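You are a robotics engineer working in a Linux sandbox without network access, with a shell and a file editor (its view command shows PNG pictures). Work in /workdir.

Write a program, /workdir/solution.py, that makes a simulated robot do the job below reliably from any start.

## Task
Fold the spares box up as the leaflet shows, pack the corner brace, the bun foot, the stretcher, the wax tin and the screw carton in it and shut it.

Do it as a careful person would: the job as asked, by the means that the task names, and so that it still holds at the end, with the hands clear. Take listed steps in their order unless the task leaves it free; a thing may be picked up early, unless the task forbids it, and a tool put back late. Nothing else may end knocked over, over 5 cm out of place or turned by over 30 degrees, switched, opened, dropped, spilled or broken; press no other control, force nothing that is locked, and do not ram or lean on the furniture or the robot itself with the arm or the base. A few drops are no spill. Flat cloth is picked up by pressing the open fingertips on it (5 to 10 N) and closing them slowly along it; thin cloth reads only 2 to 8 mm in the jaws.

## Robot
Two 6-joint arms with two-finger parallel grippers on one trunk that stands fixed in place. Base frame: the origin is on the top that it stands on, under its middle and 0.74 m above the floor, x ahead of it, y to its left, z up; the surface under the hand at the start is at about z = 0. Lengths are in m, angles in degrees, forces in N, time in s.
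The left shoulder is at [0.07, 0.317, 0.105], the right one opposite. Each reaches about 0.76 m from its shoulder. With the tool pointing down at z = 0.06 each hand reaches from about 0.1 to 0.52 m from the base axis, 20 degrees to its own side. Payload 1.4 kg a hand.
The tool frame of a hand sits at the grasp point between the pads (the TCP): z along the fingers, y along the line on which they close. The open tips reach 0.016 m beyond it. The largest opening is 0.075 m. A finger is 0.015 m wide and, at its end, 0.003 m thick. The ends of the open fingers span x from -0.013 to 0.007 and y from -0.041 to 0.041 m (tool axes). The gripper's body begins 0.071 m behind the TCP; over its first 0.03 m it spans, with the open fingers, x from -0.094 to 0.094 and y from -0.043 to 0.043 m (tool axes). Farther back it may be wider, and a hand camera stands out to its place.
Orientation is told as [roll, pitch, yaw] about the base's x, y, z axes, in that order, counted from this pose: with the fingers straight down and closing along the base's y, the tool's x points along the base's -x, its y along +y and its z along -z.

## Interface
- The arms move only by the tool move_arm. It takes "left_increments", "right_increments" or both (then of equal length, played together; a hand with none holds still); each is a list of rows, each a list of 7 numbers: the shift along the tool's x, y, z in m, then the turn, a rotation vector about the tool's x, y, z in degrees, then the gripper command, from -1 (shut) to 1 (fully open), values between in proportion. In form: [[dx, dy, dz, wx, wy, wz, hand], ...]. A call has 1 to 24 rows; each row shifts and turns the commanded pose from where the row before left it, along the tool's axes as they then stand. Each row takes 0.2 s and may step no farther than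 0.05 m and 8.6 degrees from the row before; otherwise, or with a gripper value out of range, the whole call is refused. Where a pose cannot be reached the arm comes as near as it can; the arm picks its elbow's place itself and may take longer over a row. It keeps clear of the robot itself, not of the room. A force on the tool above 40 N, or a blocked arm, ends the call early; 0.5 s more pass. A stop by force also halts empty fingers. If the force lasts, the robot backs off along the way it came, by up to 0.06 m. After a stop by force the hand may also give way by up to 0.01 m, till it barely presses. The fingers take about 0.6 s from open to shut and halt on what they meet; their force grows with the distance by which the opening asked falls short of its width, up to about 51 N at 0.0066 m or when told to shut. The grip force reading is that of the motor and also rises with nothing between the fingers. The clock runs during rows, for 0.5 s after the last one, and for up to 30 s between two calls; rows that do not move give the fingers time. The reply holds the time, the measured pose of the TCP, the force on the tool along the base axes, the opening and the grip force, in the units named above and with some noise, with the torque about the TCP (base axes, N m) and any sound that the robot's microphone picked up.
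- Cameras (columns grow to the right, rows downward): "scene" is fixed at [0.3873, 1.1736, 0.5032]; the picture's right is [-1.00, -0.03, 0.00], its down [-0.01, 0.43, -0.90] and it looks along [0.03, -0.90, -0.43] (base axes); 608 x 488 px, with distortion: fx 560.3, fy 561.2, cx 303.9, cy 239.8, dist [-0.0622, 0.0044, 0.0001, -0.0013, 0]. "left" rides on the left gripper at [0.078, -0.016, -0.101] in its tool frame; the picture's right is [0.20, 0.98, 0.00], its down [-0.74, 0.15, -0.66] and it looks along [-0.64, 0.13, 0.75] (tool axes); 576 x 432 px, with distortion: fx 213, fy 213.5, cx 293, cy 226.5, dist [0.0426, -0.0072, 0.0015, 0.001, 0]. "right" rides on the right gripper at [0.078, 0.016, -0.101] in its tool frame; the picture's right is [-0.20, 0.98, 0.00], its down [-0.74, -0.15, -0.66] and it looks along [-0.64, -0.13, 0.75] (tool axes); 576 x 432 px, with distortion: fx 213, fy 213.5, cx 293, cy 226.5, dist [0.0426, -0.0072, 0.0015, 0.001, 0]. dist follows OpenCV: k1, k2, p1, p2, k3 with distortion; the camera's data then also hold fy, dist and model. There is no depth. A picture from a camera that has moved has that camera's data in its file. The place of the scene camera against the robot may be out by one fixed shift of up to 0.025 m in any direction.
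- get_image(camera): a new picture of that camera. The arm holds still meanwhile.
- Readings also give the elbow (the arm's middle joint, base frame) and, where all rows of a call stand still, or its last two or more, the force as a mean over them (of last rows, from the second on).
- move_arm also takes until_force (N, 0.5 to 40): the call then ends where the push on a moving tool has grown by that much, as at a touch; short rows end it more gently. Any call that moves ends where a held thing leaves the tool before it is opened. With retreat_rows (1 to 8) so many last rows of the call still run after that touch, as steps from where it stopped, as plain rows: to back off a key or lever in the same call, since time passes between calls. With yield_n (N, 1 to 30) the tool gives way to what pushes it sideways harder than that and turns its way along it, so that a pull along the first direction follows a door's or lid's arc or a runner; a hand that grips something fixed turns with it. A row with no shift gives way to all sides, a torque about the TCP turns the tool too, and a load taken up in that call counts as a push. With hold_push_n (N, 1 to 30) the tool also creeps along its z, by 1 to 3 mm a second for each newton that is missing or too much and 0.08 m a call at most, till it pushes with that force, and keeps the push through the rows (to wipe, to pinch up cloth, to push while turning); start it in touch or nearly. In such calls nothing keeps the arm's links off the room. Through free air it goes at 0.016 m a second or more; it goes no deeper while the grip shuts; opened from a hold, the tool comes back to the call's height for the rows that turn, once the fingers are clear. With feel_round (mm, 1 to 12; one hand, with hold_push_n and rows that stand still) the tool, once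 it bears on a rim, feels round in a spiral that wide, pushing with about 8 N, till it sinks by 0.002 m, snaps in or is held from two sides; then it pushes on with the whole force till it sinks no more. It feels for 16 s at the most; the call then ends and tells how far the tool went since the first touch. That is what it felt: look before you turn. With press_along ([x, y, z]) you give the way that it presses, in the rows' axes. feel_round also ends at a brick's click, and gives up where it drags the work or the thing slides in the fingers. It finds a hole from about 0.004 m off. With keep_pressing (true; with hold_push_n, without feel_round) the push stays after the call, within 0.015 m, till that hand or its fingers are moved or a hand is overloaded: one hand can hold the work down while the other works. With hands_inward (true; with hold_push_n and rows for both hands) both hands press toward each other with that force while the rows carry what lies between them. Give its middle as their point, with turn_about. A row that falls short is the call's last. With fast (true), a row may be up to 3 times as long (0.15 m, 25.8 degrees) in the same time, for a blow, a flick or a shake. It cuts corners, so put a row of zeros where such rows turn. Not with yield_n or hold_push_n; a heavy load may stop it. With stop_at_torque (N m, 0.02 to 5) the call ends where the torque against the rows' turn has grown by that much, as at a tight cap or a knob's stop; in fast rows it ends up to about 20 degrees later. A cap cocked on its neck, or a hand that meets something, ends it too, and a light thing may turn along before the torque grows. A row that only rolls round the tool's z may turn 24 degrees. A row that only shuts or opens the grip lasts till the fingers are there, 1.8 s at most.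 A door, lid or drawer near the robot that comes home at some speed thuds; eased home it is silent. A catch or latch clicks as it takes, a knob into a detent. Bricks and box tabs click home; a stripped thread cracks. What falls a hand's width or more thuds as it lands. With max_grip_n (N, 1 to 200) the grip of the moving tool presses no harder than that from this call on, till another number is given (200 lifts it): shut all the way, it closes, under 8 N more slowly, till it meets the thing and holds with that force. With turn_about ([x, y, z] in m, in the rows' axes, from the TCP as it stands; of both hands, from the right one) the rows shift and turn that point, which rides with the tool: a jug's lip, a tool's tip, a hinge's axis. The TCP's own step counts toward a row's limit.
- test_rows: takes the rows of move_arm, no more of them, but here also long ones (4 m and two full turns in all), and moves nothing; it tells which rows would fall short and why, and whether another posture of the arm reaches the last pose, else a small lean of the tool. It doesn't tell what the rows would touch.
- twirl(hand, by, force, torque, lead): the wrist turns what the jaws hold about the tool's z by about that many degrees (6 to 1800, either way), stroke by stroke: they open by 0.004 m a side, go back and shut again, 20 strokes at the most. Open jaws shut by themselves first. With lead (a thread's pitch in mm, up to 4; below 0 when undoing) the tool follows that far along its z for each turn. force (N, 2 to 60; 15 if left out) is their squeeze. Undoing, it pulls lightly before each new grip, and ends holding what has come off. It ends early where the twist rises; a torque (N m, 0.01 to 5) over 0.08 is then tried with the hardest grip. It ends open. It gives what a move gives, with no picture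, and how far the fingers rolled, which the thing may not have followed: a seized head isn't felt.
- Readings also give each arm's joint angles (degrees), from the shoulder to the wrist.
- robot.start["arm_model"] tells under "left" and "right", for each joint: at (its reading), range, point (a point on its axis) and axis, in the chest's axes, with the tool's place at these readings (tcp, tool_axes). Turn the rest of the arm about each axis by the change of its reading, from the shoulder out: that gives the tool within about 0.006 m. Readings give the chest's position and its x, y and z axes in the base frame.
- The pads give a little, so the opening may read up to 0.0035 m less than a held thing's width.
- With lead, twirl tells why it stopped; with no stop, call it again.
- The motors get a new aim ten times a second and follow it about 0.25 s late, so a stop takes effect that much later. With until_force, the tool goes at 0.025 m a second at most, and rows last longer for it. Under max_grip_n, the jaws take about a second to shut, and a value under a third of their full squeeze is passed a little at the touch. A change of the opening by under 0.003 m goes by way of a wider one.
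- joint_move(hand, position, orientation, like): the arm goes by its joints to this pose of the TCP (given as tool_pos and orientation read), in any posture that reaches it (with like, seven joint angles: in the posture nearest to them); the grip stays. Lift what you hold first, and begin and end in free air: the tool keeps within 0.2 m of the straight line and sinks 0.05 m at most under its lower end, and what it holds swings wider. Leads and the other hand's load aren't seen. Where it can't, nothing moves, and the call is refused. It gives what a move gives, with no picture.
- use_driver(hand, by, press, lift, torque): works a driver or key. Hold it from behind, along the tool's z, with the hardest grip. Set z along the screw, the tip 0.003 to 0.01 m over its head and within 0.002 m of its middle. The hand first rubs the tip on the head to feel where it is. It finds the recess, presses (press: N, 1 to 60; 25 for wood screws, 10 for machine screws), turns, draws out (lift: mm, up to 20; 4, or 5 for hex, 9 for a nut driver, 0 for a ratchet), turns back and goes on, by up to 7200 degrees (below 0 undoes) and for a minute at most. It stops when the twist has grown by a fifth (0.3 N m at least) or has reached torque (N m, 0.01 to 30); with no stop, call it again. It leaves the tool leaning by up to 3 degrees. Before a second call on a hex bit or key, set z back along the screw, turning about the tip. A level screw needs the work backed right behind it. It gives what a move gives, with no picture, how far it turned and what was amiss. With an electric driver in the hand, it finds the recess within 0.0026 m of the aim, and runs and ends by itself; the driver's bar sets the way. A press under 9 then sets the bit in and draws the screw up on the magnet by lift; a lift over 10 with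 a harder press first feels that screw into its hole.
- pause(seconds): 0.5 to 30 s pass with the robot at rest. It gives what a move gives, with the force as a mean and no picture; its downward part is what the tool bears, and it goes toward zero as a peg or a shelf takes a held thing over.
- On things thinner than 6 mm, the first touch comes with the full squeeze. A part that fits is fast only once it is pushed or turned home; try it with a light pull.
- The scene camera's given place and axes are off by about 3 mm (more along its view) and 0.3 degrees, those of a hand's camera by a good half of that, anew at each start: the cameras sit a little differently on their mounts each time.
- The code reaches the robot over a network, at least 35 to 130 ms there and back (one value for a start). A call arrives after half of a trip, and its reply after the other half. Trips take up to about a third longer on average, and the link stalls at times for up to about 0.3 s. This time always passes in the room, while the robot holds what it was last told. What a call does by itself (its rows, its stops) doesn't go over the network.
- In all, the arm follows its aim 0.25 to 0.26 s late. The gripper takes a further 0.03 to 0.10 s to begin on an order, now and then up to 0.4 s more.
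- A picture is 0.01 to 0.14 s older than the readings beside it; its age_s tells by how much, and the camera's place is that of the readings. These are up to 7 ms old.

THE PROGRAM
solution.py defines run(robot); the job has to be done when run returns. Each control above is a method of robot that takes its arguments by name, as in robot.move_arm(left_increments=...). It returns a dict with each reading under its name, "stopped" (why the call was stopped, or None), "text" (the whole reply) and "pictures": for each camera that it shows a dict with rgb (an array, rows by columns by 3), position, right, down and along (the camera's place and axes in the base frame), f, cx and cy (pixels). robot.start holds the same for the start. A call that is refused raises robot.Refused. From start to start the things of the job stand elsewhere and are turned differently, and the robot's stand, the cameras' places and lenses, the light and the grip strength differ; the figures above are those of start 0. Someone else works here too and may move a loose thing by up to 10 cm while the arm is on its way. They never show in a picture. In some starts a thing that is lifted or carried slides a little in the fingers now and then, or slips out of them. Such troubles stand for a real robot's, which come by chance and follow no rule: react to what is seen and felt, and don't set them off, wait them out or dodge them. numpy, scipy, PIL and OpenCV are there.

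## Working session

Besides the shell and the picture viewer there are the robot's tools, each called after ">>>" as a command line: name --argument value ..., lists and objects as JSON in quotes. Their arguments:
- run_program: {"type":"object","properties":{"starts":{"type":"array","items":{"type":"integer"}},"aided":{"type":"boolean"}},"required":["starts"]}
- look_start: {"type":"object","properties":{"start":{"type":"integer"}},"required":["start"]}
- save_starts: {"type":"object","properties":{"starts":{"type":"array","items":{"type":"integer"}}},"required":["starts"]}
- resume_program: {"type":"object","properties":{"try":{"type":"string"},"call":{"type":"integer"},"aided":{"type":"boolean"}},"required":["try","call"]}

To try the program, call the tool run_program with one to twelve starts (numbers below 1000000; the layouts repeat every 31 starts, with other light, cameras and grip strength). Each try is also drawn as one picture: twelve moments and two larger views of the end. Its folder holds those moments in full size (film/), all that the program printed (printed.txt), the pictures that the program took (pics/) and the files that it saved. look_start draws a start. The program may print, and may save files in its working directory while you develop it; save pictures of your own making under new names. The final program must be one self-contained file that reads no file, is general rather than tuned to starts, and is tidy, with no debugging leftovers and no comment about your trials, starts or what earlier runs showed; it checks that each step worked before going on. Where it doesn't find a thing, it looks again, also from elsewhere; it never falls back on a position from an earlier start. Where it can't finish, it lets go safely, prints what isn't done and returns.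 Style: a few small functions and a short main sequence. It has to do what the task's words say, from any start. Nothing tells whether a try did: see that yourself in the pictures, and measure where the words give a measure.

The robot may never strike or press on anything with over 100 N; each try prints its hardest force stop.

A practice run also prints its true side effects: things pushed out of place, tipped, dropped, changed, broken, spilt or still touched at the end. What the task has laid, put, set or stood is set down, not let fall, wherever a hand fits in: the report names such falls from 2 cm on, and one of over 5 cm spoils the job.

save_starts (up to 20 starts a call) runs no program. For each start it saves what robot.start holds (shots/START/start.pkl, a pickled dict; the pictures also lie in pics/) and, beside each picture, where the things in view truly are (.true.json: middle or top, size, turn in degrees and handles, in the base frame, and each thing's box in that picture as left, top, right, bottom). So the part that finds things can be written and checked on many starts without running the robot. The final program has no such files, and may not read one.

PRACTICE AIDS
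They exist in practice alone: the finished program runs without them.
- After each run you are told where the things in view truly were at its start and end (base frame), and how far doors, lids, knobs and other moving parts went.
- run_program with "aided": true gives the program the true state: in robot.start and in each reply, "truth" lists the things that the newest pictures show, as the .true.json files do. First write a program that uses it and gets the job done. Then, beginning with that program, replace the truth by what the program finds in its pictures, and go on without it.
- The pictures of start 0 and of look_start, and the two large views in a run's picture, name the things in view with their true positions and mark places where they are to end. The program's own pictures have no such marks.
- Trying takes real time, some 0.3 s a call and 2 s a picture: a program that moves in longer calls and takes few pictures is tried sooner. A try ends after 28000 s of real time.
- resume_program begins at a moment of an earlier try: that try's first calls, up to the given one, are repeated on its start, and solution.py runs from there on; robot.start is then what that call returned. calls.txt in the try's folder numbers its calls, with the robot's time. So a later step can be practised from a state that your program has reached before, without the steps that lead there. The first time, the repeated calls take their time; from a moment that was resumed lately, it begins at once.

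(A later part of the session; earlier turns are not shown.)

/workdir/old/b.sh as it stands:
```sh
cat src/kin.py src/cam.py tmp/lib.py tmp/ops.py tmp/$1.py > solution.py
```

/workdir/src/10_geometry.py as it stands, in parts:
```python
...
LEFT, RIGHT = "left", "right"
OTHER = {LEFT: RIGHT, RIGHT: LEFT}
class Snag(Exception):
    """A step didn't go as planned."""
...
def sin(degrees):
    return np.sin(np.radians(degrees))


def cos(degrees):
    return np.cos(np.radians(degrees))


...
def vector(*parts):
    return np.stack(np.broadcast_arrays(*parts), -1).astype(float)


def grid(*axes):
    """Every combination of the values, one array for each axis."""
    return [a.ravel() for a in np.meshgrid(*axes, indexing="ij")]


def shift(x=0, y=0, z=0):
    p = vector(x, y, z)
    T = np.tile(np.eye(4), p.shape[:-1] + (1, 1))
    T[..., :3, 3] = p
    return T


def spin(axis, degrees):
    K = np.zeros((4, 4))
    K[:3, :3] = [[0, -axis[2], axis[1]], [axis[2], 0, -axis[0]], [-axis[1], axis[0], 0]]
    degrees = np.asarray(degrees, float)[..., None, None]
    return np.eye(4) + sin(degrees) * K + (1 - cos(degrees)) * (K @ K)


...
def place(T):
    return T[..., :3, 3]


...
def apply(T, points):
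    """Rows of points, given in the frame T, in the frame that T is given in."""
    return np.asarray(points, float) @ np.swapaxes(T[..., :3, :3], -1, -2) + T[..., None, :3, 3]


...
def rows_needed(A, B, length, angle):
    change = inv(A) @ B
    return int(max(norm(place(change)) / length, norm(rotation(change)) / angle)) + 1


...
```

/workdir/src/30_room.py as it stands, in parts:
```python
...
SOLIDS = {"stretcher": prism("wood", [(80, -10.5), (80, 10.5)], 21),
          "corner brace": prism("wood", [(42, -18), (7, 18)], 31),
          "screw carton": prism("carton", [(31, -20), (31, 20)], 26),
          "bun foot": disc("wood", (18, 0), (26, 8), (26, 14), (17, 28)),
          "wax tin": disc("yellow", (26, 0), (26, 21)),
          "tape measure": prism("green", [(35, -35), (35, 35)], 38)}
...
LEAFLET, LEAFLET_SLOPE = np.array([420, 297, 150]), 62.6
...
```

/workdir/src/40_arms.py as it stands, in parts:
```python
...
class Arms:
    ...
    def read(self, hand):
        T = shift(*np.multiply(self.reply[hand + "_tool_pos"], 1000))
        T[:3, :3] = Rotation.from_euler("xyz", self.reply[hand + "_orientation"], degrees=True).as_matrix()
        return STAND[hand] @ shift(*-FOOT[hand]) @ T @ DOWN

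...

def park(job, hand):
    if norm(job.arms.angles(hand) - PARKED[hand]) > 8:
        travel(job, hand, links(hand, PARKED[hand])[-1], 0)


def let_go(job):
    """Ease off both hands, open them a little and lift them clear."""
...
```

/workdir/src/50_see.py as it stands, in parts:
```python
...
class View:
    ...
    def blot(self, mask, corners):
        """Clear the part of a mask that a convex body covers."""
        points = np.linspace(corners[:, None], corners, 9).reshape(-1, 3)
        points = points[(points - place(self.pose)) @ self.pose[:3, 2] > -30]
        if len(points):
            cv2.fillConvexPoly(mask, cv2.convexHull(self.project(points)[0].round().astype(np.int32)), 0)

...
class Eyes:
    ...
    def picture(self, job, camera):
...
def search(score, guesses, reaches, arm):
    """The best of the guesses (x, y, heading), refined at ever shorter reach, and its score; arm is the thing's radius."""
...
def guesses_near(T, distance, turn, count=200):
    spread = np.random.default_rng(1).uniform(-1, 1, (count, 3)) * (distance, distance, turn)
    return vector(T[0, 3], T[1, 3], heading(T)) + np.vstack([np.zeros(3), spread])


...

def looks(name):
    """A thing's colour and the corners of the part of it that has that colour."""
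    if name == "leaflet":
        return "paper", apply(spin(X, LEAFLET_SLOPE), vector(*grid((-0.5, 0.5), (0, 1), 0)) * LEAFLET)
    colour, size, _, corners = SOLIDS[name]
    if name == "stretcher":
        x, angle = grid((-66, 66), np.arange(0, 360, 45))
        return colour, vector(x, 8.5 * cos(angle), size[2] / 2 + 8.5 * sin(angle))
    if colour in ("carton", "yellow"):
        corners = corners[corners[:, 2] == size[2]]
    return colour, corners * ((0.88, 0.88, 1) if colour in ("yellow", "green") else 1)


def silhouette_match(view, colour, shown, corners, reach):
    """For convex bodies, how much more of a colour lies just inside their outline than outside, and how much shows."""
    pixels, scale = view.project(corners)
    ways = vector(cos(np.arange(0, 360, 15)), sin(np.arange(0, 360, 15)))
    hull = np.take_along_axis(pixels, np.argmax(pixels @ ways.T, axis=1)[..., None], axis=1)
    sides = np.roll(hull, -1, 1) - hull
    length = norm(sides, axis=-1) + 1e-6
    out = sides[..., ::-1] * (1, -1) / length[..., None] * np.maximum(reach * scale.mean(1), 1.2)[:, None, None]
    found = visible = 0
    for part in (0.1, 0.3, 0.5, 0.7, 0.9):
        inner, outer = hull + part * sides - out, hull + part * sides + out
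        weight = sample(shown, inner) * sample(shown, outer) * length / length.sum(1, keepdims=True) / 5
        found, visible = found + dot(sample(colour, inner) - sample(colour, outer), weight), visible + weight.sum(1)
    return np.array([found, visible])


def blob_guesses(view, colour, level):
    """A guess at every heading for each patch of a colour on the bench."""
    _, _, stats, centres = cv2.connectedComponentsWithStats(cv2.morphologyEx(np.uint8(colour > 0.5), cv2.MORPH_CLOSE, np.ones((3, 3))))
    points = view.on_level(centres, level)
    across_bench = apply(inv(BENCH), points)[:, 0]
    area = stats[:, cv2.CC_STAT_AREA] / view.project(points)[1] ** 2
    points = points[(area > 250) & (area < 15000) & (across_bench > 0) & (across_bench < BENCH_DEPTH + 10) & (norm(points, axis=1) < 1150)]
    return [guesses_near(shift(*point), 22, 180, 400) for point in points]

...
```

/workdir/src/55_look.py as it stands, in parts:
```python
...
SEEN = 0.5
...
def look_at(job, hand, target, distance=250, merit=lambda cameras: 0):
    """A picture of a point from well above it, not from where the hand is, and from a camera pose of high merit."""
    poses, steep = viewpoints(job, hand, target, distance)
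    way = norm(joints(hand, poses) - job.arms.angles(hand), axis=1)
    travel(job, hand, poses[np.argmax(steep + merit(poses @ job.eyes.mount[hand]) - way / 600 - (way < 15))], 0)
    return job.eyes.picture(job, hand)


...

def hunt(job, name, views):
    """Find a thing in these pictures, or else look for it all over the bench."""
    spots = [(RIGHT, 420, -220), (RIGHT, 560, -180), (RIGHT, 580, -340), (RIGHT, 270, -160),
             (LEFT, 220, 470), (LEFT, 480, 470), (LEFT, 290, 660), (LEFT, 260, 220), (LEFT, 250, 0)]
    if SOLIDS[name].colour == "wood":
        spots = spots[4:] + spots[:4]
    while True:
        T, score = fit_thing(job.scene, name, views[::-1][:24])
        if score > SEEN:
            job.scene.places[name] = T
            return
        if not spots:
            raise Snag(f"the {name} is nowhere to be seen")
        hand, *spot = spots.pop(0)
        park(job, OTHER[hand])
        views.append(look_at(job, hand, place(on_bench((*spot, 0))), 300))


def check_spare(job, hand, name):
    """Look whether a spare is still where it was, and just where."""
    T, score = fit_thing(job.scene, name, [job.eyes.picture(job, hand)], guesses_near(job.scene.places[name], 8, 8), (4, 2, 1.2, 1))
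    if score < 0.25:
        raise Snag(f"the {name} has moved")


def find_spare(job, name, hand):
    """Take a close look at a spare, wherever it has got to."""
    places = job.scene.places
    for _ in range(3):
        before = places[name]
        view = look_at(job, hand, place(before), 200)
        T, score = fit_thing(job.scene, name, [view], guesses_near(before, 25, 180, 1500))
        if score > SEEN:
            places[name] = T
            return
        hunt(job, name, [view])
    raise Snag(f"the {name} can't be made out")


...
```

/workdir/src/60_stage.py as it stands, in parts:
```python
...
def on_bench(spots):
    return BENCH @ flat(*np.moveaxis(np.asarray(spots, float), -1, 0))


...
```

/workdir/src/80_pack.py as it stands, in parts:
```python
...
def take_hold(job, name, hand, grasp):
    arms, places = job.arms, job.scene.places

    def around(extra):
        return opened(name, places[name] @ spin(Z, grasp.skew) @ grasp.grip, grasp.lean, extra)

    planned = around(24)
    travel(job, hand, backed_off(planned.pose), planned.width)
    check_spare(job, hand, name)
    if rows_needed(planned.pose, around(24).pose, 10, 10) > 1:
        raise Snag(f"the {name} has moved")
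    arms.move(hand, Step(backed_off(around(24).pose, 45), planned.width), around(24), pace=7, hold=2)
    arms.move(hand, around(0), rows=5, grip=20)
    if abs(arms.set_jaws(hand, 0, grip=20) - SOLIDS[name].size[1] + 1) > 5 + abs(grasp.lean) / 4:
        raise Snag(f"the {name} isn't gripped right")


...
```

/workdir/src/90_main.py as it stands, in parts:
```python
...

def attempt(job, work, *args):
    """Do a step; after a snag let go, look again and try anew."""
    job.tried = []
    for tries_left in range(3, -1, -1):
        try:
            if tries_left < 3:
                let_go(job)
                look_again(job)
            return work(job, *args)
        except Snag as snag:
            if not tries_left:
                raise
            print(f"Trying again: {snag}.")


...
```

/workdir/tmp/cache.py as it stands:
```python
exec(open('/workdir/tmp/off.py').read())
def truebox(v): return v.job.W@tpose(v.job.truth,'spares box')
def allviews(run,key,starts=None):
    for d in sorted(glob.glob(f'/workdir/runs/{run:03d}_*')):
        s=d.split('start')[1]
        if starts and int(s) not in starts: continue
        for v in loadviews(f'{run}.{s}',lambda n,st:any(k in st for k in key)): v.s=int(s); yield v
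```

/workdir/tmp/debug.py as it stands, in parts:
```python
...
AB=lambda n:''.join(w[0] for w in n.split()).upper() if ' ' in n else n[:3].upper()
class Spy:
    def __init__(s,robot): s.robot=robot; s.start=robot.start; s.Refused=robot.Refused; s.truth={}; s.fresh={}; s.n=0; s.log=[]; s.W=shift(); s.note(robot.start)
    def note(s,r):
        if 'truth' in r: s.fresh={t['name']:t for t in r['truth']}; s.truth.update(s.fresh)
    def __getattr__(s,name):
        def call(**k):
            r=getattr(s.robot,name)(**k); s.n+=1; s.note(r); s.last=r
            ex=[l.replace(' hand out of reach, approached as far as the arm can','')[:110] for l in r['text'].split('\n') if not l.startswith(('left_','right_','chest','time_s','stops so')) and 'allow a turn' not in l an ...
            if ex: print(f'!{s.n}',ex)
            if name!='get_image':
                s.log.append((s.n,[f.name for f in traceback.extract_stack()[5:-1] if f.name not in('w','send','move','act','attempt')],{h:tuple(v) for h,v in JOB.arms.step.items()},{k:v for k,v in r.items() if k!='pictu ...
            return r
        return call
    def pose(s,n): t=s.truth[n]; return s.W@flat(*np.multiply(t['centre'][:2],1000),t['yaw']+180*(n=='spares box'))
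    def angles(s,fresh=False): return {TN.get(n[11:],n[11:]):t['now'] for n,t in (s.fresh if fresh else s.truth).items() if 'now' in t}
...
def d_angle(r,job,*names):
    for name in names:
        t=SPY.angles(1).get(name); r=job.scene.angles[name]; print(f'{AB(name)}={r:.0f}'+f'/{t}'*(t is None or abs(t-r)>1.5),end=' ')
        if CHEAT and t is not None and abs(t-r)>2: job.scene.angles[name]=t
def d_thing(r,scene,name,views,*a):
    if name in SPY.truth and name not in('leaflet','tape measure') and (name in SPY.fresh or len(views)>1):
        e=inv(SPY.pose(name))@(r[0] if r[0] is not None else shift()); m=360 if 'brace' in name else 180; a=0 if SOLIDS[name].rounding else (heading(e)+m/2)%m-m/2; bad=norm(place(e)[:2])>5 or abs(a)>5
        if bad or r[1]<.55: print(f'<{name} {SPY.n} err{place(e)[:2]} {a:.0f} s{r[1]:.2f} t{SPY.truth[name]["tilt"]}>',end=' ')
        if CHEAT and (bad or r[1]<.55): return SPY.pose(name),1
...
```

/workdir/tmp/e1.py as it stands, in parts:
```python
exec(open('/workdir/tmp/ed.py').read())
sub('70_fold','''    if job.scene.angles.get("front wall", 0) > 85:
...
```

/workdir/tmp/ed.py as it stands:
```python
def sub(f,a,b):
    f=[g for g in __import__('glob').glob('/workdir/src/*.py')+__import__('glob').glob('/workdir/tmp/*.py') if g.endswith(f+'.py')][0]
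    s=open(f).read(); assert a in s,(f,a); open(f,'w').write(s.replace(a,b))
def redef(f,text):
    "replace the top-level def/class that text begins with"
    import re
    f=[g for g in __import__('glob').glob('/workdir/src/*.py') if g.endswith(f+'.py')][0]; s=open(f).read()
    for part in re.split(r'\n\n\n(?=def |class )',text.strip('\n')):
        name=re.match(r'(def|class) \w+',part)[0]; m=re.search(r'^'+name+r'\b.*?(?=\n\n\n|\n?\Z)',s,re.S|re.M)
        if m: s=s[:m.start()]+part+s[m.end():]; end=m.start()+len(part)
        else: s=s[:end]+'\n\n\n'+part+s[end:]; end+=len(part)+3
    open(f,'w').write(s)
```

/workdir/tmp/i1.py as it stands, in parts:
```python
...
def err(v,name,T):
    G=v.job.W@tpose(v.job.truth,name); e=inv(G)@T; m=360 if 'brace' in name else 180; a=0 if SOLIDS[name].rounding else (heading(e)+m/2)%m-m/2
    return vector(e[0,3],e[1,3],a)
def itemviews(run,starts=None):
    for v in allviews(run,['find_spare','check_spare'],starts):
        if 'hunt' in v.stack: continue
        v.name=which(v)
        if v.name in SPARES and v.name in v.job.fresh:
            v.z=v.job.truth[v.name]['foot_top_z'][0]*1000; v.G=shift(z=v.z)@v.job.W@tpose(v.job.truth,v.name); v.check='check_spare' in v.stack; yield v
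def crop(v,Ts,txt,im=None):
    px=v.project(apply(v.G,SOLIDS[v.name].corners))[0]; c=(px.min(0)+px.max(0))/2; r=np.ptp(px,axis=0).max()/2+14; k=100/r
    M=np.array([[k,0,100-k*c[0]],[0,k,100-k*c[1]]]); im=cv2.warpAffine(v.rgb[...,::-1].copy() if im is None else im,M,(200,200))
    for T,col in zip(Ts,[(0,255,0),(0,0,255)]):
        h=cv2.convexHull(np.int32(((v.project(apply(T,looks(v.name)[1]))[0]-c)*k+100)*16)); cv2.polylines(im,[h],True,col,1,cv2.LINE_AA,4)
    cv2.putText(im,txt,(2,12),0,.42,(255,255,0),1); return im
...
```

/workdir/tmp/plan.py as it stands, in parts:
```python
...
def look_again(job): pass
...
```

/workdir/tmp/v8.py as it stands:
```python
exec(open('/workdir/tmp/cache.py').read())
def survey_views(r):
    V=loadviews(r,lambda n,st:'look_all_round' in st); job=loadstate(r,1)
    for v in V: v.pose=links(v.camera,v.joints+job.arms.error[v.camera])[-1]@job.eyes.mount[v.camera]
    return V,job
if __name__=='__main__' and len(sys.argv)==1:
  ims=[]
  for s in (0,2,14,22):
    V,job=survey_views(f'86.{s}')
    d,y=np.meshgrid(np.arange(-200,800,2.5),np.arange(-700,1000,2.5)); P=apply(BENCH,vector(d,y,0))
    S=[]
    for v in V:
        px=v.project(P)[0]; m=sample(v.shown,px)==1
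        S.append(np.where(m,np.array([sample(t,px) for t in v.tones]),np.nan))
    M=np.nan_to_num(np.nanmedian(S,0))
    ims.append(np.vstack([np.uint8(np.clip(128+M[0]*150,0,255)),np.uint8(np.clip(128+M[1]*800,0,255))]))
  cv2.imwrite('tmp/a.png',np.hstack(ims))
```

View /workdir/tmp/a.png

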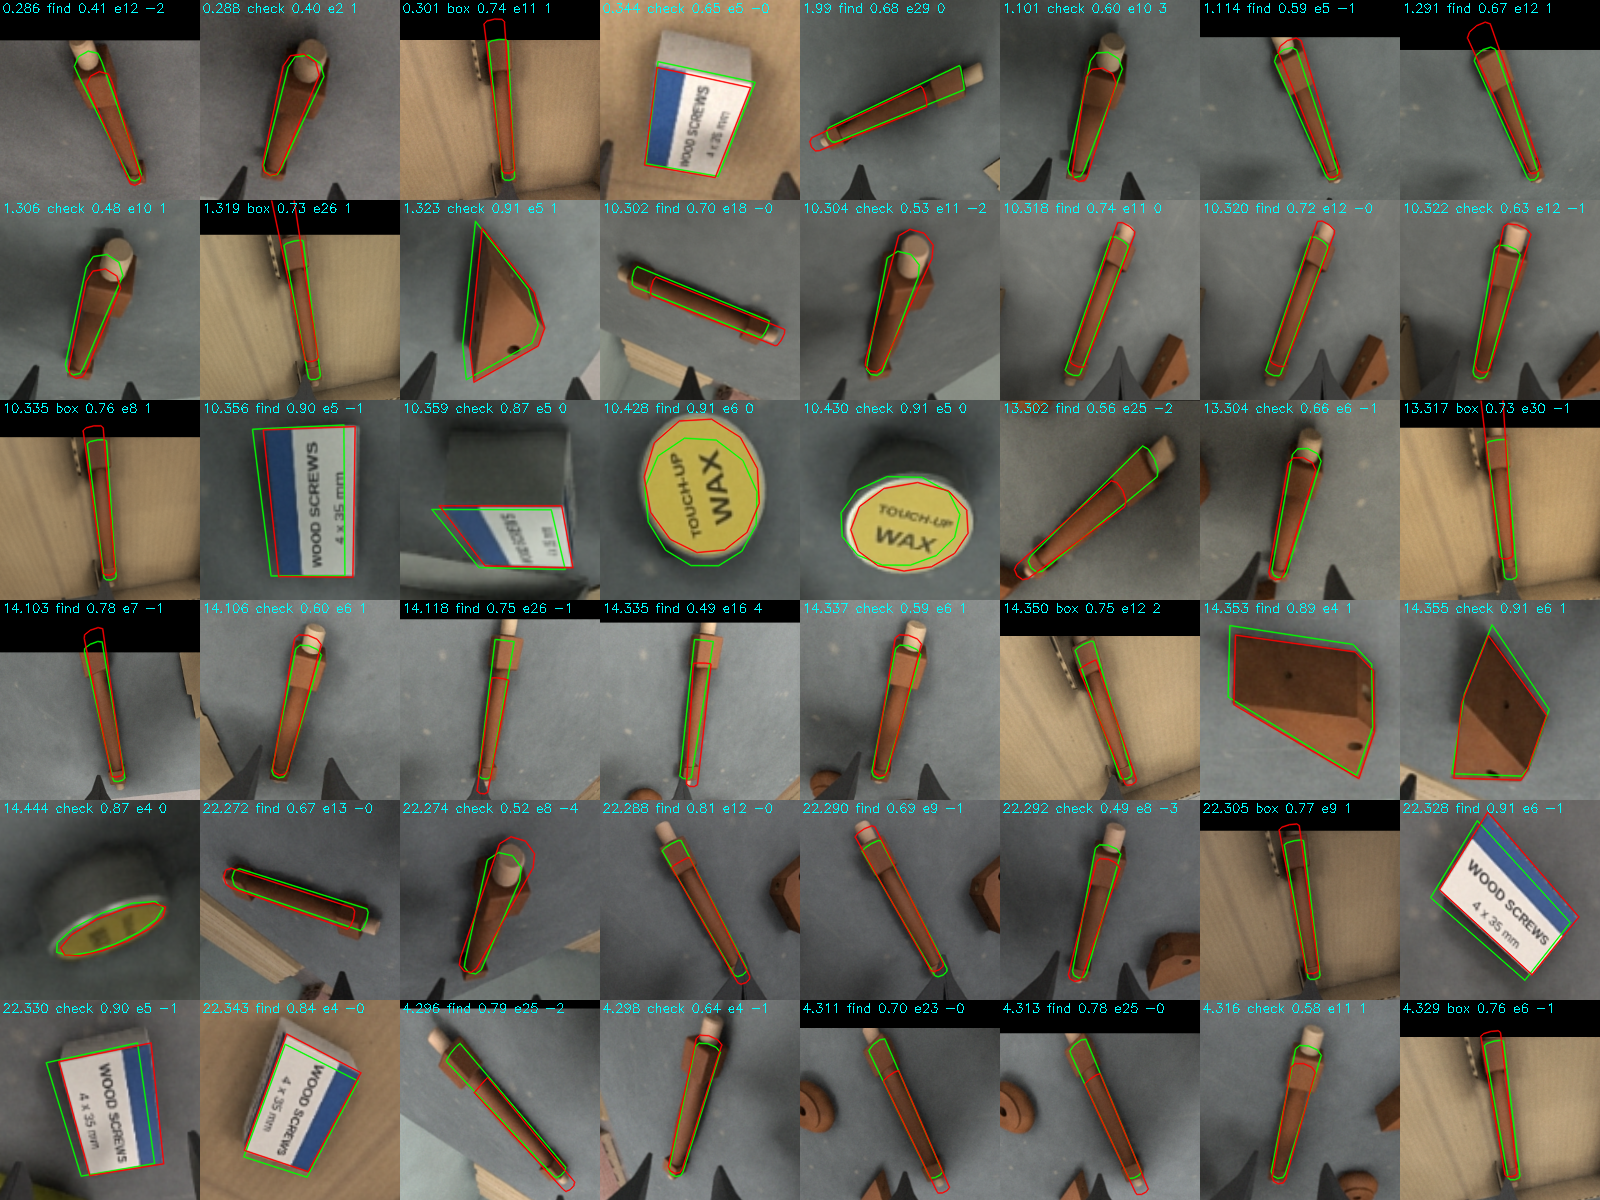

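```bash
cd /workdir; python3 - <<'E'
exec(open('tmp/ed.py').read())
redef('see','''def looks(name):
    """A thing's colour and the corners of each convex part of it that has that colour."""
    if name == "leaflet":
        return "paper", [apply(spin(X, LEAFLET_SLOPE), vector(*grid((-0.5, 0.5), (0, 1), 0)) * LEAFLET)]
    colour, size, _, corners = SOLIDS[name]
    if name == "stretcher":
        block, (x, angle) = vector(*grid((44, 66), (-10.5, 10.5), (0, 21))), grid((-44, 44), np.arange(0, 360, 45))
        return colour, [block, block * (-1, 1, 1), vector(x, 8 * cos(angle), 10.5 + 8 * sin(angle))]
    if colour in ("carton", "yellow"):
        corners = corners[corners[:, 2] == size[2]]
    return colour, [corners * ((0.88, 0.88, 1) if colour in ("yellow", "green") else 1)]


def fit_thing(scene, name, views, guesses=None, reaches=(7, 5, 3, 2, 1.2, 1)):
    """The pose of a thing that fits the pictures best, and how well (0 to 1)."""
    colour_name, parts = looks(name)
    level, corners = shift(z=scene.places[name][2, 3] if name in scene.places and guesses is not None else 0), np.vstack(parts)
    images = []
    for view in views:
        shown = view.shown.copy()
        for other, T in scene.places.items():
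            if other != name and looks(other)[0] in ("paper", "green", colour_name):
                view.blot(shown, apply(T, np.vstack(looks(other)[1])))
        images.append((view, view.colour(colour_name), shown))
    if guesses is None:
        guesses = [each for view, colour, shown in images for each in blob_guesses(view, colour * shown, corners[:, 2].mean())]
        if not guesses:
            return None, 0
        guesses = np.vstack(guesses)[::1 + len(guesses) // 15]

    def score(poses, reach):
        found, visible = sum(silhouette_match(*each, apply(level @ poses, part), reach) for each in images for part in parts) / len(parts)
        return found / np.maximum(visible + 0.1, 0.8)

    T, _ = search(score, guesses, reaches, norm(corners[:, :2], axis=1).max())
    return level @ T, score(T[None], max(3, reaches[-1]))[0]
''')
sub('i1','looks(v.name)[1]','np.vstack(looks(v.name)[1])')
sub('look','place(before), 200)','place(before), 160 + 0.65 * SOLIDS[name].size[0])')
E
python3 tmp/i1.py 86 | grep -v moved | grep 'stret'
```

```text
('stretcher', 'box', True) 8 med [2.28 1.48 0.87 0.63] max [3.7 2.8 1.5] smin 0.59
('stretcher', 'check', False) 13 med [2.5  1.   0.43 0.63] max [5.4 4.3 1.3] smin 0.56
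('stretcher', 'find', False) 18 med [3.39 2.08 0.48 0.61] max [5.1 4.4 1.3] smin 0.55
```

View /workdir/tmp/a.png

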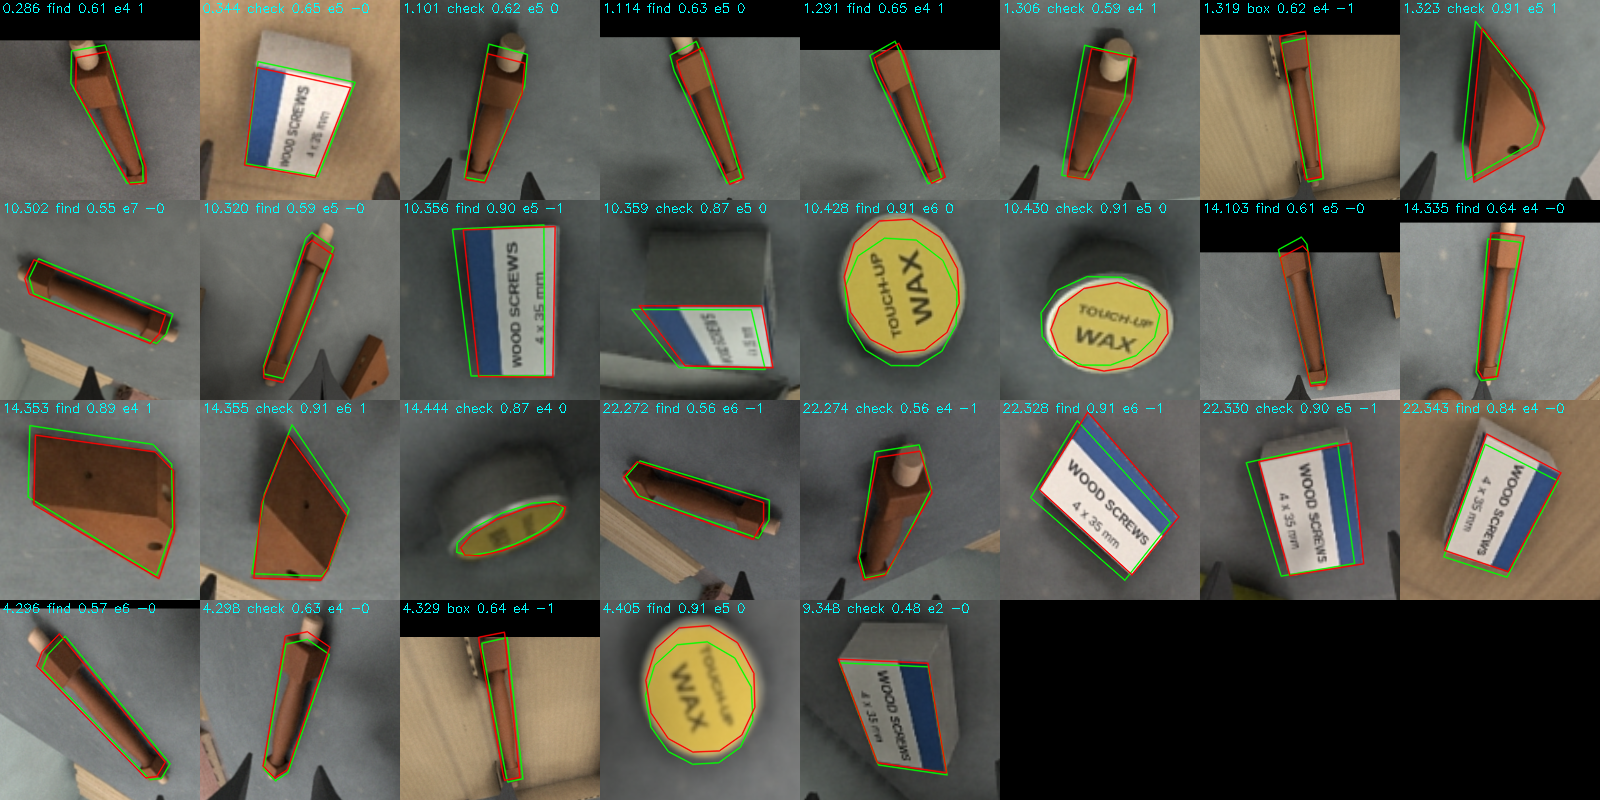

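```bash
cd /workdir; cat > tmp/i2.py <<'E'
exec(open('/workdir/tmp/i1.py').read())
V=[v for v in itemviews(86,(0,4,9,10,13,22)) if v.name=='stretcher']
_l=looks
for x0,x1,w,r in ((44,66,10.5,8),(42,62,10.5,8),(44,62,10.5,8),(42,64,10.5,8),(40,60,10.5,8),(42,62,10.5,9),(42,62,10.5,7.3)):
    def looks(n):
        if n!='stretcher': return _l(n)
        block, (x, angle) = vector(*grid((x0, x1), (-w, w), (0, 21))), grid((-x0, x0), np.arange(0, 360, 45))
        return 'wood', [block, block * (-1, 1, 1), vector(x, r * cos(angle), 10.5 + r * sin(angle))]
    R=[]
    for v in V:
        sc=v.job.scene; T,s=fit_thing(sc,v.name,[v],guesses_near(v.G,8,8),(4,2,1.2,1))
        f=sum(silhouette_match(v,v.colour('wood'),v.shown,apply(T[None],p),1) for p in looks(v.name)[1])
        R.append([*np.abs(err(v,v.name,T)),s,f[0,0]/f[1,0]])
    print(x0,x1,w,r,np.mean(R,0),np.max(R,0),np.min(R,0)[3:])
E
python3 tmp/i2.py
```

```text
44 66 10.5 8 [2.96 1.67 0.65 0.61 0.42] [7.01 4.53 1.38 0.68 0.5 ] [0.55 0.35]
42 62 10.5 8 [5.8  1.51 1.22 0.55 0.4 ] [10.79  4.44  3.1   0.63  0.48] [0.44 0.34]
44 62 10.5 8 [5.23 1.62 0.98 0.56 0.4 ] [10.79  4.24  3.13  0.63  0.48] [0.48 0.34]
42 64 10.5 8 [4.83 1.62 0.92 0.57 0.4 ] [9.05 4.84 2.62 0.64 0.5 ] [0.45 0.34]
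40 60 10.5 8 [7.35 1.59 1.73 0.53 0.4 ] [14.33  6.67  3.7   0.62  0.49] [0.42 0.34]
42 62 10.5 9 [5.7  1.51 0.59 0.6  0.44] [10.91  3.86  1.94  0.66  0.51] [0.5  0.39]
42 62 10.5 7.3 [5.87 1.79 1.89 0.51 0.38] [10.86  9.26  6.1   0.6   0.47] [0.43 0.33]
```

```bash
cd /workdir; sed -i 's/^for x0,x1,w,r in .*/for x0,x1,w,r in ((46,66,10.5,9),(48,68,10.5,9),(48,66,10.5,9),(50,68,10.5,9),(46,68,10.5,9),(48,68,10.5,9.6),(50,70,10.5,9)):/' tmp/i2.py; python3 tmp/i2.py
```

```text
46 66 10.5 9 [2.24 1.56 0.53 0.64 0.49] [6.21 4.21 1.54 0.7  0.55] [0.58 0.42]
48 68 10.5 9 [1.59 1.54 0.42 0.69 0.55] [6.52 4.13 0.96 0.76 0.64] [0.59 0.47]
48 66 10.5 9 [2.   1.52 0.54 0.66 0.49] [4.85 4.03 1.32 0.73 0.57] [0.58 0.42]
50 68 10.5 9 [2.04 1.54 0.38 0.68 0.53] [6.43 4.13 1.27 0.75 0.6 ] [0.6  0.47]
46 68 10.5 9 [1.84 1.58 0.49 0.68 0.51] [6.31 4.1  0.87 0.75 0.59] [0.61 0.46]
48 68 10.5 9.6 [1.57 1.54 0.38 0.69 0.57] [6.1  4.18 0.81 0.75 0.65] [0.61 0.5 ]
50 70 10.5 9 [2.7  1.67 0.34 0.67 0.54] [8.28 4.74 1.01 0.75 0.6 ] [0.59 0.45]
```

```bash
cd /workdir; python3 - <<'E'
exec(open('tmp/ed.py').read())
sub('see','grid((44, 66), (-10.5, 10.5), (0, 21))), grid((-44, 44)','grid((48, 68), (-10.5, 10.5), (0, 21))), grid((-48, 48)')
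sub('see','8 * cos(angle), 10.5 + 8 * sin(angle)','9.5 * cos(angle), 10.5 + 9.5 * sin(angle)')
redef('look','''def check_spare(job, hand, name):
    """Look whether a spare is still where it was."""
    before = job.scene.places[name]
    T, score = fit_thing(job.scene, name, [job.eyes.picture(job, hand)], guesses_near(before, 8, 8), (4, 2, 1.2, 1))
    if score < 0.3 or norm(place(T - before)) > 10:
        raise Snag(f"the {name} has moved")
''')
sub('pack','''    if rows_needed(planned.pose, around(24).pose, 10, 10) > 1:
        raise Snag(f"the {name} has moved")
''','')
E
cat > tmp/i3.py <<'E'
import sys,time; a=sys.argv; sys.argv=['',1]
exec(open('/workdir/tmp/v8.py').read()); exec(open('/workdir/tmp/i1.py').read())
for s in eval(a[2]):
    try: V,job=survey_views(f'{a[1]}.{s}')
    except FileNotFoundError: continue
    sc=job.scene; sc.places={'leaflet':sc.places['leaflet']}; V[0].job=job; print(s,end=' '); t=time.time()
    for n in ("tape measure","wax tin","screw carton","stretcher","bun foot","corner brace"):
        P,q=fit_thing(sc,n,V[::-1][:24])
        if q>SEEN: sc.places[n]=P
        print(n[:5],P is not None and err(V[0],n,P).round().astype(int),'%.2f'%q,end=' ')
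    print('%.0fs'%(time.time()-t)); del V
    R={}; rng=np.random.default_rng(s)
    for v in itemviews(int(a[1]),(s,)):
        for k in range(2):
            ang=rng.uniform(0,360); d=rng.uniform(30,100); b=shift(d*cos(ang),d*sin(ang))@v.G
            T,q=fit_thing(v.job.scene,v.name,[v],guesses_near(b,8,8),(4,2,1.2,1)) if v.check else fit_thing(v.job.scene,v.name,[v],guesses_near(b,25,180,1500))
            if norm(err(v,v.name,T)[:2])>10 and q>.25 and not(v.check and norm(place(T-b))>10): print('    FP',v.n,v.name,v.check,err(v,v.name,T).round(),'%.2f'%q)
E
export OMP_NUM_THREADS=1; (python3 tmp/i3.py 86 '(0,1,2,4,6)' > tmp/p0.txt 2>&1 &) ; python3 tmp/i3.py 86 '(9,10,13,14,22,24)' ; cat tmp/p0.txt
```

```text
9 tape  [-5 -4 86] 0.66 wax t [ 2 -1  0] 0.82 screw [-2  2 -2] 0.84 stret [-1  2  0] 0.67 bun f [1 3 0] 0.89 corne [ 1 -2 -2] 0.91 13s
    FP 117 corner brace False [-12. -15.  70.] 0.26
    FP 131 corner brace False [ 28.   1. 180.] 0.26
    FP 310 stretcher False [65. -3. -4.] 0.34
    FP 331 screw carton False [23.  0. -0.] 0.33
    FP 346 screw carton False [-2. 22.  2.] 0.32
    FP 362 screw carton False [-14.   1.  -1.] 0.44
    FP 366 screw carton False [11. -9. 90.] 0.37
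    FP 381 screw carton False [22. -0.  1.] 0.36
10 tape  [-7 -3 -1] 0.69 wax t [ 3 -2  0] 0.83 screw [ 0 -3  0] 0.57 stret [ 3 -1  0] 0.60 bun f [1 1 0] 0.81 corne [ 1  2 -1] 0.89 13s
    FP 318 stretcher False [-65. -55.  82.] 0.31
    FP 318 stretcher False [46.  4.  5.] 0.28
    FP 320 stretcher False [116. -11. -12.] 0.34
    FP 335 stretcher False [-114.    8.   -9.] 0.26
    FP 337 corner brace False [-24. -21.  92.] 0.26
    FP 352 corner brace False [  43.   -4. -137.] 0.38
    FP 352 corner brace False [-26.  -2. 131.] 0.29
    FP 356 screw carton False [-20.  -4.   1.] 0.46
    FP 356 screw carton False [-12. -39.  87.] 0.26
    FP 372 screw carton False [30. -5. -3.] 0.30
    FP 428 wax tin False [11. -4.  0.] 0.28
13 tape  [-3 -1 89] 0.72 wax t [ 1 -2  0] 0.72 screw [2 4 1] 0.57 stret [-4  0 -1] 0.47 bun f [2 0 0] 0.85 corne [-2 -3  5] 0.70 11s
    FP 302 stretcher False [ 49.  56. -83.] 0.28
    FP 317 stretcher False [-70.   1.   1.] 0.38
    FP 317 stretcher False [61. -4. -6.] 0.36
    FP 320 corner brace False [32. 23. 58.] 0.31
    FP 320 corner brace False [ 20. -17. 146.] 0.40
    FP 336 corner brace False [  33.    2. -134.] 0.26
    FP 338 corner brace False [  33.    2. -133.] 0.25
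    FP 340 corner brace True [31. -0.  1.] 0.32
    FP 356 screw carton False [ -2. -22.  -1.] 0.28
    FP 386 screw carton False [-12.  11. -89.] 0.41
14 tape  [-3 -4 86] 0.72 wax t [ 0 -1  0] 0.80 screw [1 1 0] 0.71 stret [1 0 0] 0.69 bun f [1 0 0] 0.89 corne [2 0 0] 0.79 13s
    FP 103 stretcher False [-36.  -1.  -1.] 0.36
    FP 118 stretcher False [39.  0.  6.] 0.33
    FP 350 stretcher False [-60.  -1.   2.] 0.43
    FP 353 corner brace False [-15. -21.  87.] 0.48
    FP 355 corner brace True [37.  5. 13.] 0.30
    FP 368 corner brace False [-23. -23.  92.] 0.27
    FP 370 corner brace False [ 18. -19. 135.] 0.30
    FP 384 corner brace False [ 33.  -1. 178.] 0.30
    FP 384 corner brace False [  45.   -1. -133.] 0.32
    FP 407 screw carton False [-16.   1.   0.] 0.42
    FP 422 screw carton False [-16.  -0.   0.] 0.50
22 tape  [-6 -3 90] 0.69 wax t [-1 -3  0] 0.85 screw [ 5  4 -2] 0.79 stret [ 2 -1  0] 0.71 bun f [1 1 0] 0.90 corne [-1 -1  0] 0.83 11s
    FP 272 stretcher False [72. 61. 80.] 0.28
    FP 288 stretcher False [46.  1.  2.] 0.39
    FP 290 stretcher False [-48.   2.  -3.] 0.42
    FP 324 corner brace False [  46.   -3. -136.] 0.33
    FP 328 screw carton False [32.  5. -1.] 0.33
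    FP 330 screw carton True [-24.   6.  -3.] 0.33
    FP 362 screw carton False [-34.   1.   1.] 0.32
24 tape  [-2 -3 88] 0.73 wax t [ 474 -435    0] 0.33 screw [-499 -207    2] 0.49 stret [0 0 1] 0.62 bun f [ 0 -1  0] 0.86 corne [ 0 -1 -1] 0.86 10s
0 tape  [ -2  -1 -89] 0.70 wax t [-2  0  0] 0.90 screw [-4  4 -1] 0.75 stret [-1 -2  1] 0.57 bun f [0 3 0] 0.86 corne [1 0 2] 0.82 12s
    FP 286 stretcher False [35. -0.  7.] 0.29
    FP 301 stretcher False [-12.   1.  -0.] 0.51
    FP 322 screw carton False [13. 12. 88.] 0.42
    FP 342 screw carton False [-15.   1.  -0.] 0.42
1 tape  [ -4  -5 -10] 0.59 wax t [0 0 0] 0.92 screw [-1  0  1] 0.78 stret [ 0 -2  1] 0.57 bun f [3 0 0] 0.88 corne [ 0  1 -1] 0.82 12s
    FP 99 stretcher False [-86. -54.  66.] 0.25
    FP 291 stretcher False [55. -7. -4.] 0.38
    FP 304 stretcher False [116.  -1.   3.] 0.31
2 tape  [-7 -7 -6] 0.57 wax t [3 3 0] 0.71 screw [-1  5  6] 0.65 stret [-1  1  0] 0.54 bun f [0 1 0] 0.92 corne [ 0 -1  0] 0.91 12s
4 tape  [-5 -2 90] 0.70 wax t [-3  3  0] 0.71 screw [-2 -1  0] 0.70 stret [-3 -1 -2] 0.62 bun f [-3  1  0] 0.86 corne [ 2 -2  0] 0.87 16s
    FP 296 stretcher False [-61. -61.  88.] 0.25
    FP 311 stretcher False [-43.  -0.  -2.] 0.33
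    FP 311 stretcher False [-31.   1.  -5.] 0.36
    FP 313 stretcher False [-56. -57. -89.] 0.34
    FP 346 corner brace False [  47.   -2. -133.] 0.27
    FP 350 screw carton False [-26.  -3.   0.] 0.34
    FP 370 screw carton False [-13.   1.  -0.] 0.46
    FP 385 screw carton False [  0. -23.   1.] 0.31
    FP 385 screw carton False [-12.  32. -87.] 0.26
6 tape  [ -3  -2 -89] 0.74 wax t [ 1 -1  0] 0.79 screw [ 0  0 -1] 0.53 stret [-2 -1  1] 0.61 bun f [-1  0  0] 0.87 corne [-1  1  1] 0.83 11s
```

```bash
cd /workdir; python3 - <<'E'
exec(open('tmp/ed.py').read())
redef('look','''def hunt(job, name, views):
    """Find a thing in these pictures, or else look for it all over the bench."""
    spots = [(RIGHT, 420, -220), (RIGHT, 560, -180), (RIGHT, 580, -340), (RIGHT, 270, -160),
             (LEFT, 220, 470), (LEFT, 480, 470), (LEFT, 290, 660), (LEFT, 260, 220), (LEFT, 250, 0)]
    if SOLIDS[name].colour == "wood":
        spots = spots[4:] + spots[:4]
    while True:
        T, score = fit_thing(job.scene, name, views)
        if score > SEEN:
            job.scene.places[name] = T
            return
        if not spots:
            raise Snag(f"the {name} is nowhere to be seen")
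        hand, *spot = spots.pop(0)
        with suppress(Snag):
            park(job, OTHER[hand])
            views = [look_at(job, hand, place(on_bench((*spot, 0))), 300)]


def find_spare(job, name, hand):
    """Take a close look at a spare, wherever it has got to."""
    places = job.scene.places
    for _ in range(3):
        before = places[name]
        view = look_at(job, hand, place(before), 160 + 0.65 * SOLIDS[name].size[0])
        T, score = fit_thing(job.scene, name, [view], np.vstack([guesses_near(before, reach, 180, 3000) for reach in (25, 70)]))
        if score > SEEN and norm(place(T - before)) < 25:
            places[name] = T
            return
        hunt(job, name, [view])
    raise Snag(f"the {name} can't be made out")
''')
sub('see','    return np.array([found, visible])','    return np.array([found, visible]) * np.minimum(2 * scale.mean(1), 1) ** 2')
sub('i3','guesses_near(b,25,180,1500)','np.vstack([guesses_near(b, reach, 180, 3000) for reach in (25, 70)])')
sub('i3','q>.25 and not(v.check and norm(place(T-b))>10)','q>.3+.1*(not v.check) and norm(place(T-b))<(10 if v.check else 25)')
sub('i1','guesses_near(b,25,180,1500)','np.vstack([guesses_near(b, reach, 180, 3000) for reach in (25, 70)])')
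E
export OMP_NUM_THREADS=1; (python3 tmp/i3.py 86 '(0,1,2,4,6)' > tmp/p0.txt 2>&1 &) ; python3 tmp/i3.py 86 '(9,10,13,14,22,24)' ; cat tmp/p0.txt; python3 tmp/i1.py 86 | grep -v "moved\|check"
```

```text
9 tape  [-5 -4 86] 0.65 wax t [ 2 -1  0] 0.83 screw [-2  2 -1] 0.84 stret [0 2 0] 0.66 bun f [1 3 0] 0.89 corne [ 1 -2 -2] 0.91 11s
10 tape  [-7 -3 -1] 0.69 wax t [ 3 -2  0] 0.84 screw [ 0 -3  1] 0.56 stret [ 3 -1  0] 0.62 bun f [1 1 0] 0.83 corne [ 2  2 -1] 0.90 15s
13 tape  [-3 -1 89] 0.72 wax t [ 0 -2  0] 0.75 screw [2 4 1] 0.57 stret [-3  0 -1] 0.48 bun f [2 0 0] 0.84 corne [-3 -4  4] 0.69 9s
    FP 340 corner brace True [31. -0.  1.] 0.32
14 tape  [-3 -4 -4] 0.71 wax t [-1 -2  0] 0.77 screw [1 0 0] 0.72 stret [1 0 0] 0.70 bun f [ 1 -1  0] 0.90 corne [2 1 0] 0.79 10s
22 tape  [-6 -3 89] 0.70 wax t [-1 -3  0] 0.85 screw [ 5  4 -2] 0.78 stret [ 2 -1  0] 0.70 bun f [1 1 0] 0.90 corne [-1 -1  0] 0.85 10s
    FP 330 screw carton True [-24.   6.  -3.] 0.33
24 tape  [-2 -3 88] 0.73 wax t [ -98 -132    0] 0.45 screw [0 1 0] 0.51 stret [0 0 0] 0.63 bun f [ 0 -1  0] 0.87 corne [ 0 -1 -1] 0.86 11s
0 tape  [ -2  -1 -89] 0.70 wax t [-2  0  0] 0.90 screw [-4  4 -1] 0.75 stret [ 0 -2  1] 0.58 bun f [1 3 0] 0.86 corne [1 0 1] 0.82 11s
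1 tape  [ -4  -5 -10] 0.59 wax t [0 0 0] 0.92 screw [-1  0  1] 0.78 stret [-1 -2  1] 0.57 bun f [ 3 -1  0] 0.89 corne [ 0  1 -1] 0.81 11s
2 tape  [-7 -7 -6] 0.57 wax t [3 3 0] 0.71 screw [-1  5  6] 0.65 stret [-1  1  0] 0.55 bun f [0 1 0] 0.92 corne [ 0 -1  0] 0.92 10s
4 tape  [-5 -2 90] 0.70 wax t [-2  3  0] 0.75 screw [-2 -1 -1] 0.72 stret [-4 -1 -1] 0.62 bun f [-3  1  0] 0.86 corne [ 2 -3  0] 0.88 11s
6 tape  [ -3  -2 -89] 0.74 wax t [1 0 0] 0.82 screw [ 0  0 -1] 0.53 stret [-2 -1  0] 0.59 bun f [-1  0  0] 0.87 corne [-1  1  1] 0.86 10s
('bun foot', 'box', True) 7 med [1.19 0.38 0.   0.85] max [1.8 1.1 0. ] smin 0.84
('bun foot', 'find', False) 9 med [0.71 1.5  0.   0.88] max [3.4 3.1 0. ] smin 0.72
('corner brace', 'box', True) 8 med [0.81 0.89 0.42 0.87] max [2.3 2.5 1.4] smin 0.74
('corner brace', 'find', False) 16 med [1.1  1.7  0.27 0.9 ] max [3.8 2.9 0.9] smin 0.85
('screw carton', 'box', True) 7 med [0.61 0.31 0.17 0.89] max [1.4 1.9 0.6] smin 0.81
('screw carton', 'find', False) 11 med [1.15 0.68 0.23 0.91] max [2.1 5.3 0.9] smin 0.67
('screw carton', 'find', True) 10 med [1.37 0.81 0.47 0.91] max [3.8 1.8 0.9] smin 0.59
('stretcher', 'box', True) 8 med [0.37 0.7  0.32 0.69] max [2.2 2.  0.5] smin 0.66
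('stretcher', 'find', False) 18 med [0.9  2.07 0.39 0.72] max [2.8 4.1 0.9] smin 0.61
('wax tin', 'box', True) 7 med [0.81 0.8  0.   0.9 ] max [2.  1.4 0. ] smin 0.87
('wax tin', 'find', False) 9 med [1.65 1.07 0.   0.91] max [5.4 2.7 0. ] smin 0.83
('wax tin', 'find', True) 4 med [0.6  2.48 0.   0.9 ] max [1.6 2.8 0. ] smin 0.89
21
```

```bash
cd /workdir; python3 - <<'E'
exec(open('tmp/ed.py').read())
sub('see','''            if other != name and looks(other)[0] in ("paper", "green", colour_name):
                view.blot(shown, apply(T, np.vstack(looks(other)[1])))
''','''            its_colour, its_parts = looks(other)
            if other != name and its_colour in ("paper", "green", colour_name):
                view.blot(shown, apply(T, np.vstack(its_parts) * (1.25 if its_colour == "green" else 1)))
''')
redef('main','''def attempt(job, work, *args):
    """Do a step; after a snag let go, look again and try anew."""
    job.tried = []
    for tries in range(1, TRIES + 1):
        try:
            if tries > 1:
                let_go(job)
                look_again(job)
            return work(job, *args)
        except Snag as snag:
            if tries == TRIES:
                raise
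            print(f"Trying again: {snag}.")
''')
sub('main','''the job

class''','''the job

TRIES = 8


class''')
sub('main','''        park(job, hand)
''','''        with suppress(Snag):
            park(job, hand)
''')
sub('debug','class Spy:','TRIES=5\nclass Spy:')
sub('debug',"if bad or r[1]<.55: print","if (bad and r[1]>.3) or (r[1]<.5 and not bad): print")
sub('debug',"bad=norm(place(e)[:2])>5 or abs(a)>5","bad=norm(place(e)[:2])>7 or abs(a)>6")
sub('debug',"abs(t-r)>1.5","abs(t-r)>2.5")
E
cat b.sh; sh b.sh 0 None; OMP_NUM_THREADS=1 python3 tmp/plan.py '[5]'
```

```text
# b.sh CHEAT UNTIL [RUN STEP] : development build;  b.sh final
if [ "$1" = final ]; then cat src/*.py > solution.py; exit; fi
cat src/*.py tmp/debug.py > solution.py
echo "CHEAT=$1; UNTIL=$2; RESUME=None" >> solution.py
if [ -n "$3" ]; then r=$(basename $(ls -d runs/$3*|head -1)); echo "RESUME=('$r',$4)" >> solution.py; python3 -c "import pickle; print('$r call',pickle.load(open('runs/$r/state$4.pkl','rb'))['n'])"; fi
5 [225. 194. -15.] |0 |1 |2 car:l CARRY[267. 199.   2.] |3 |4 |5 |6 |7 |8 |9 |10 str:l |11 bra:l |12 car:r |13 foo:l |14 tin:r |15 CARRY[265. 426.  -1.] |16 |17 |18 |19 CARRY[271. 197.   3.] |20 CARRY[271. 215.   4.]  [353c 710s cpu41]
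```

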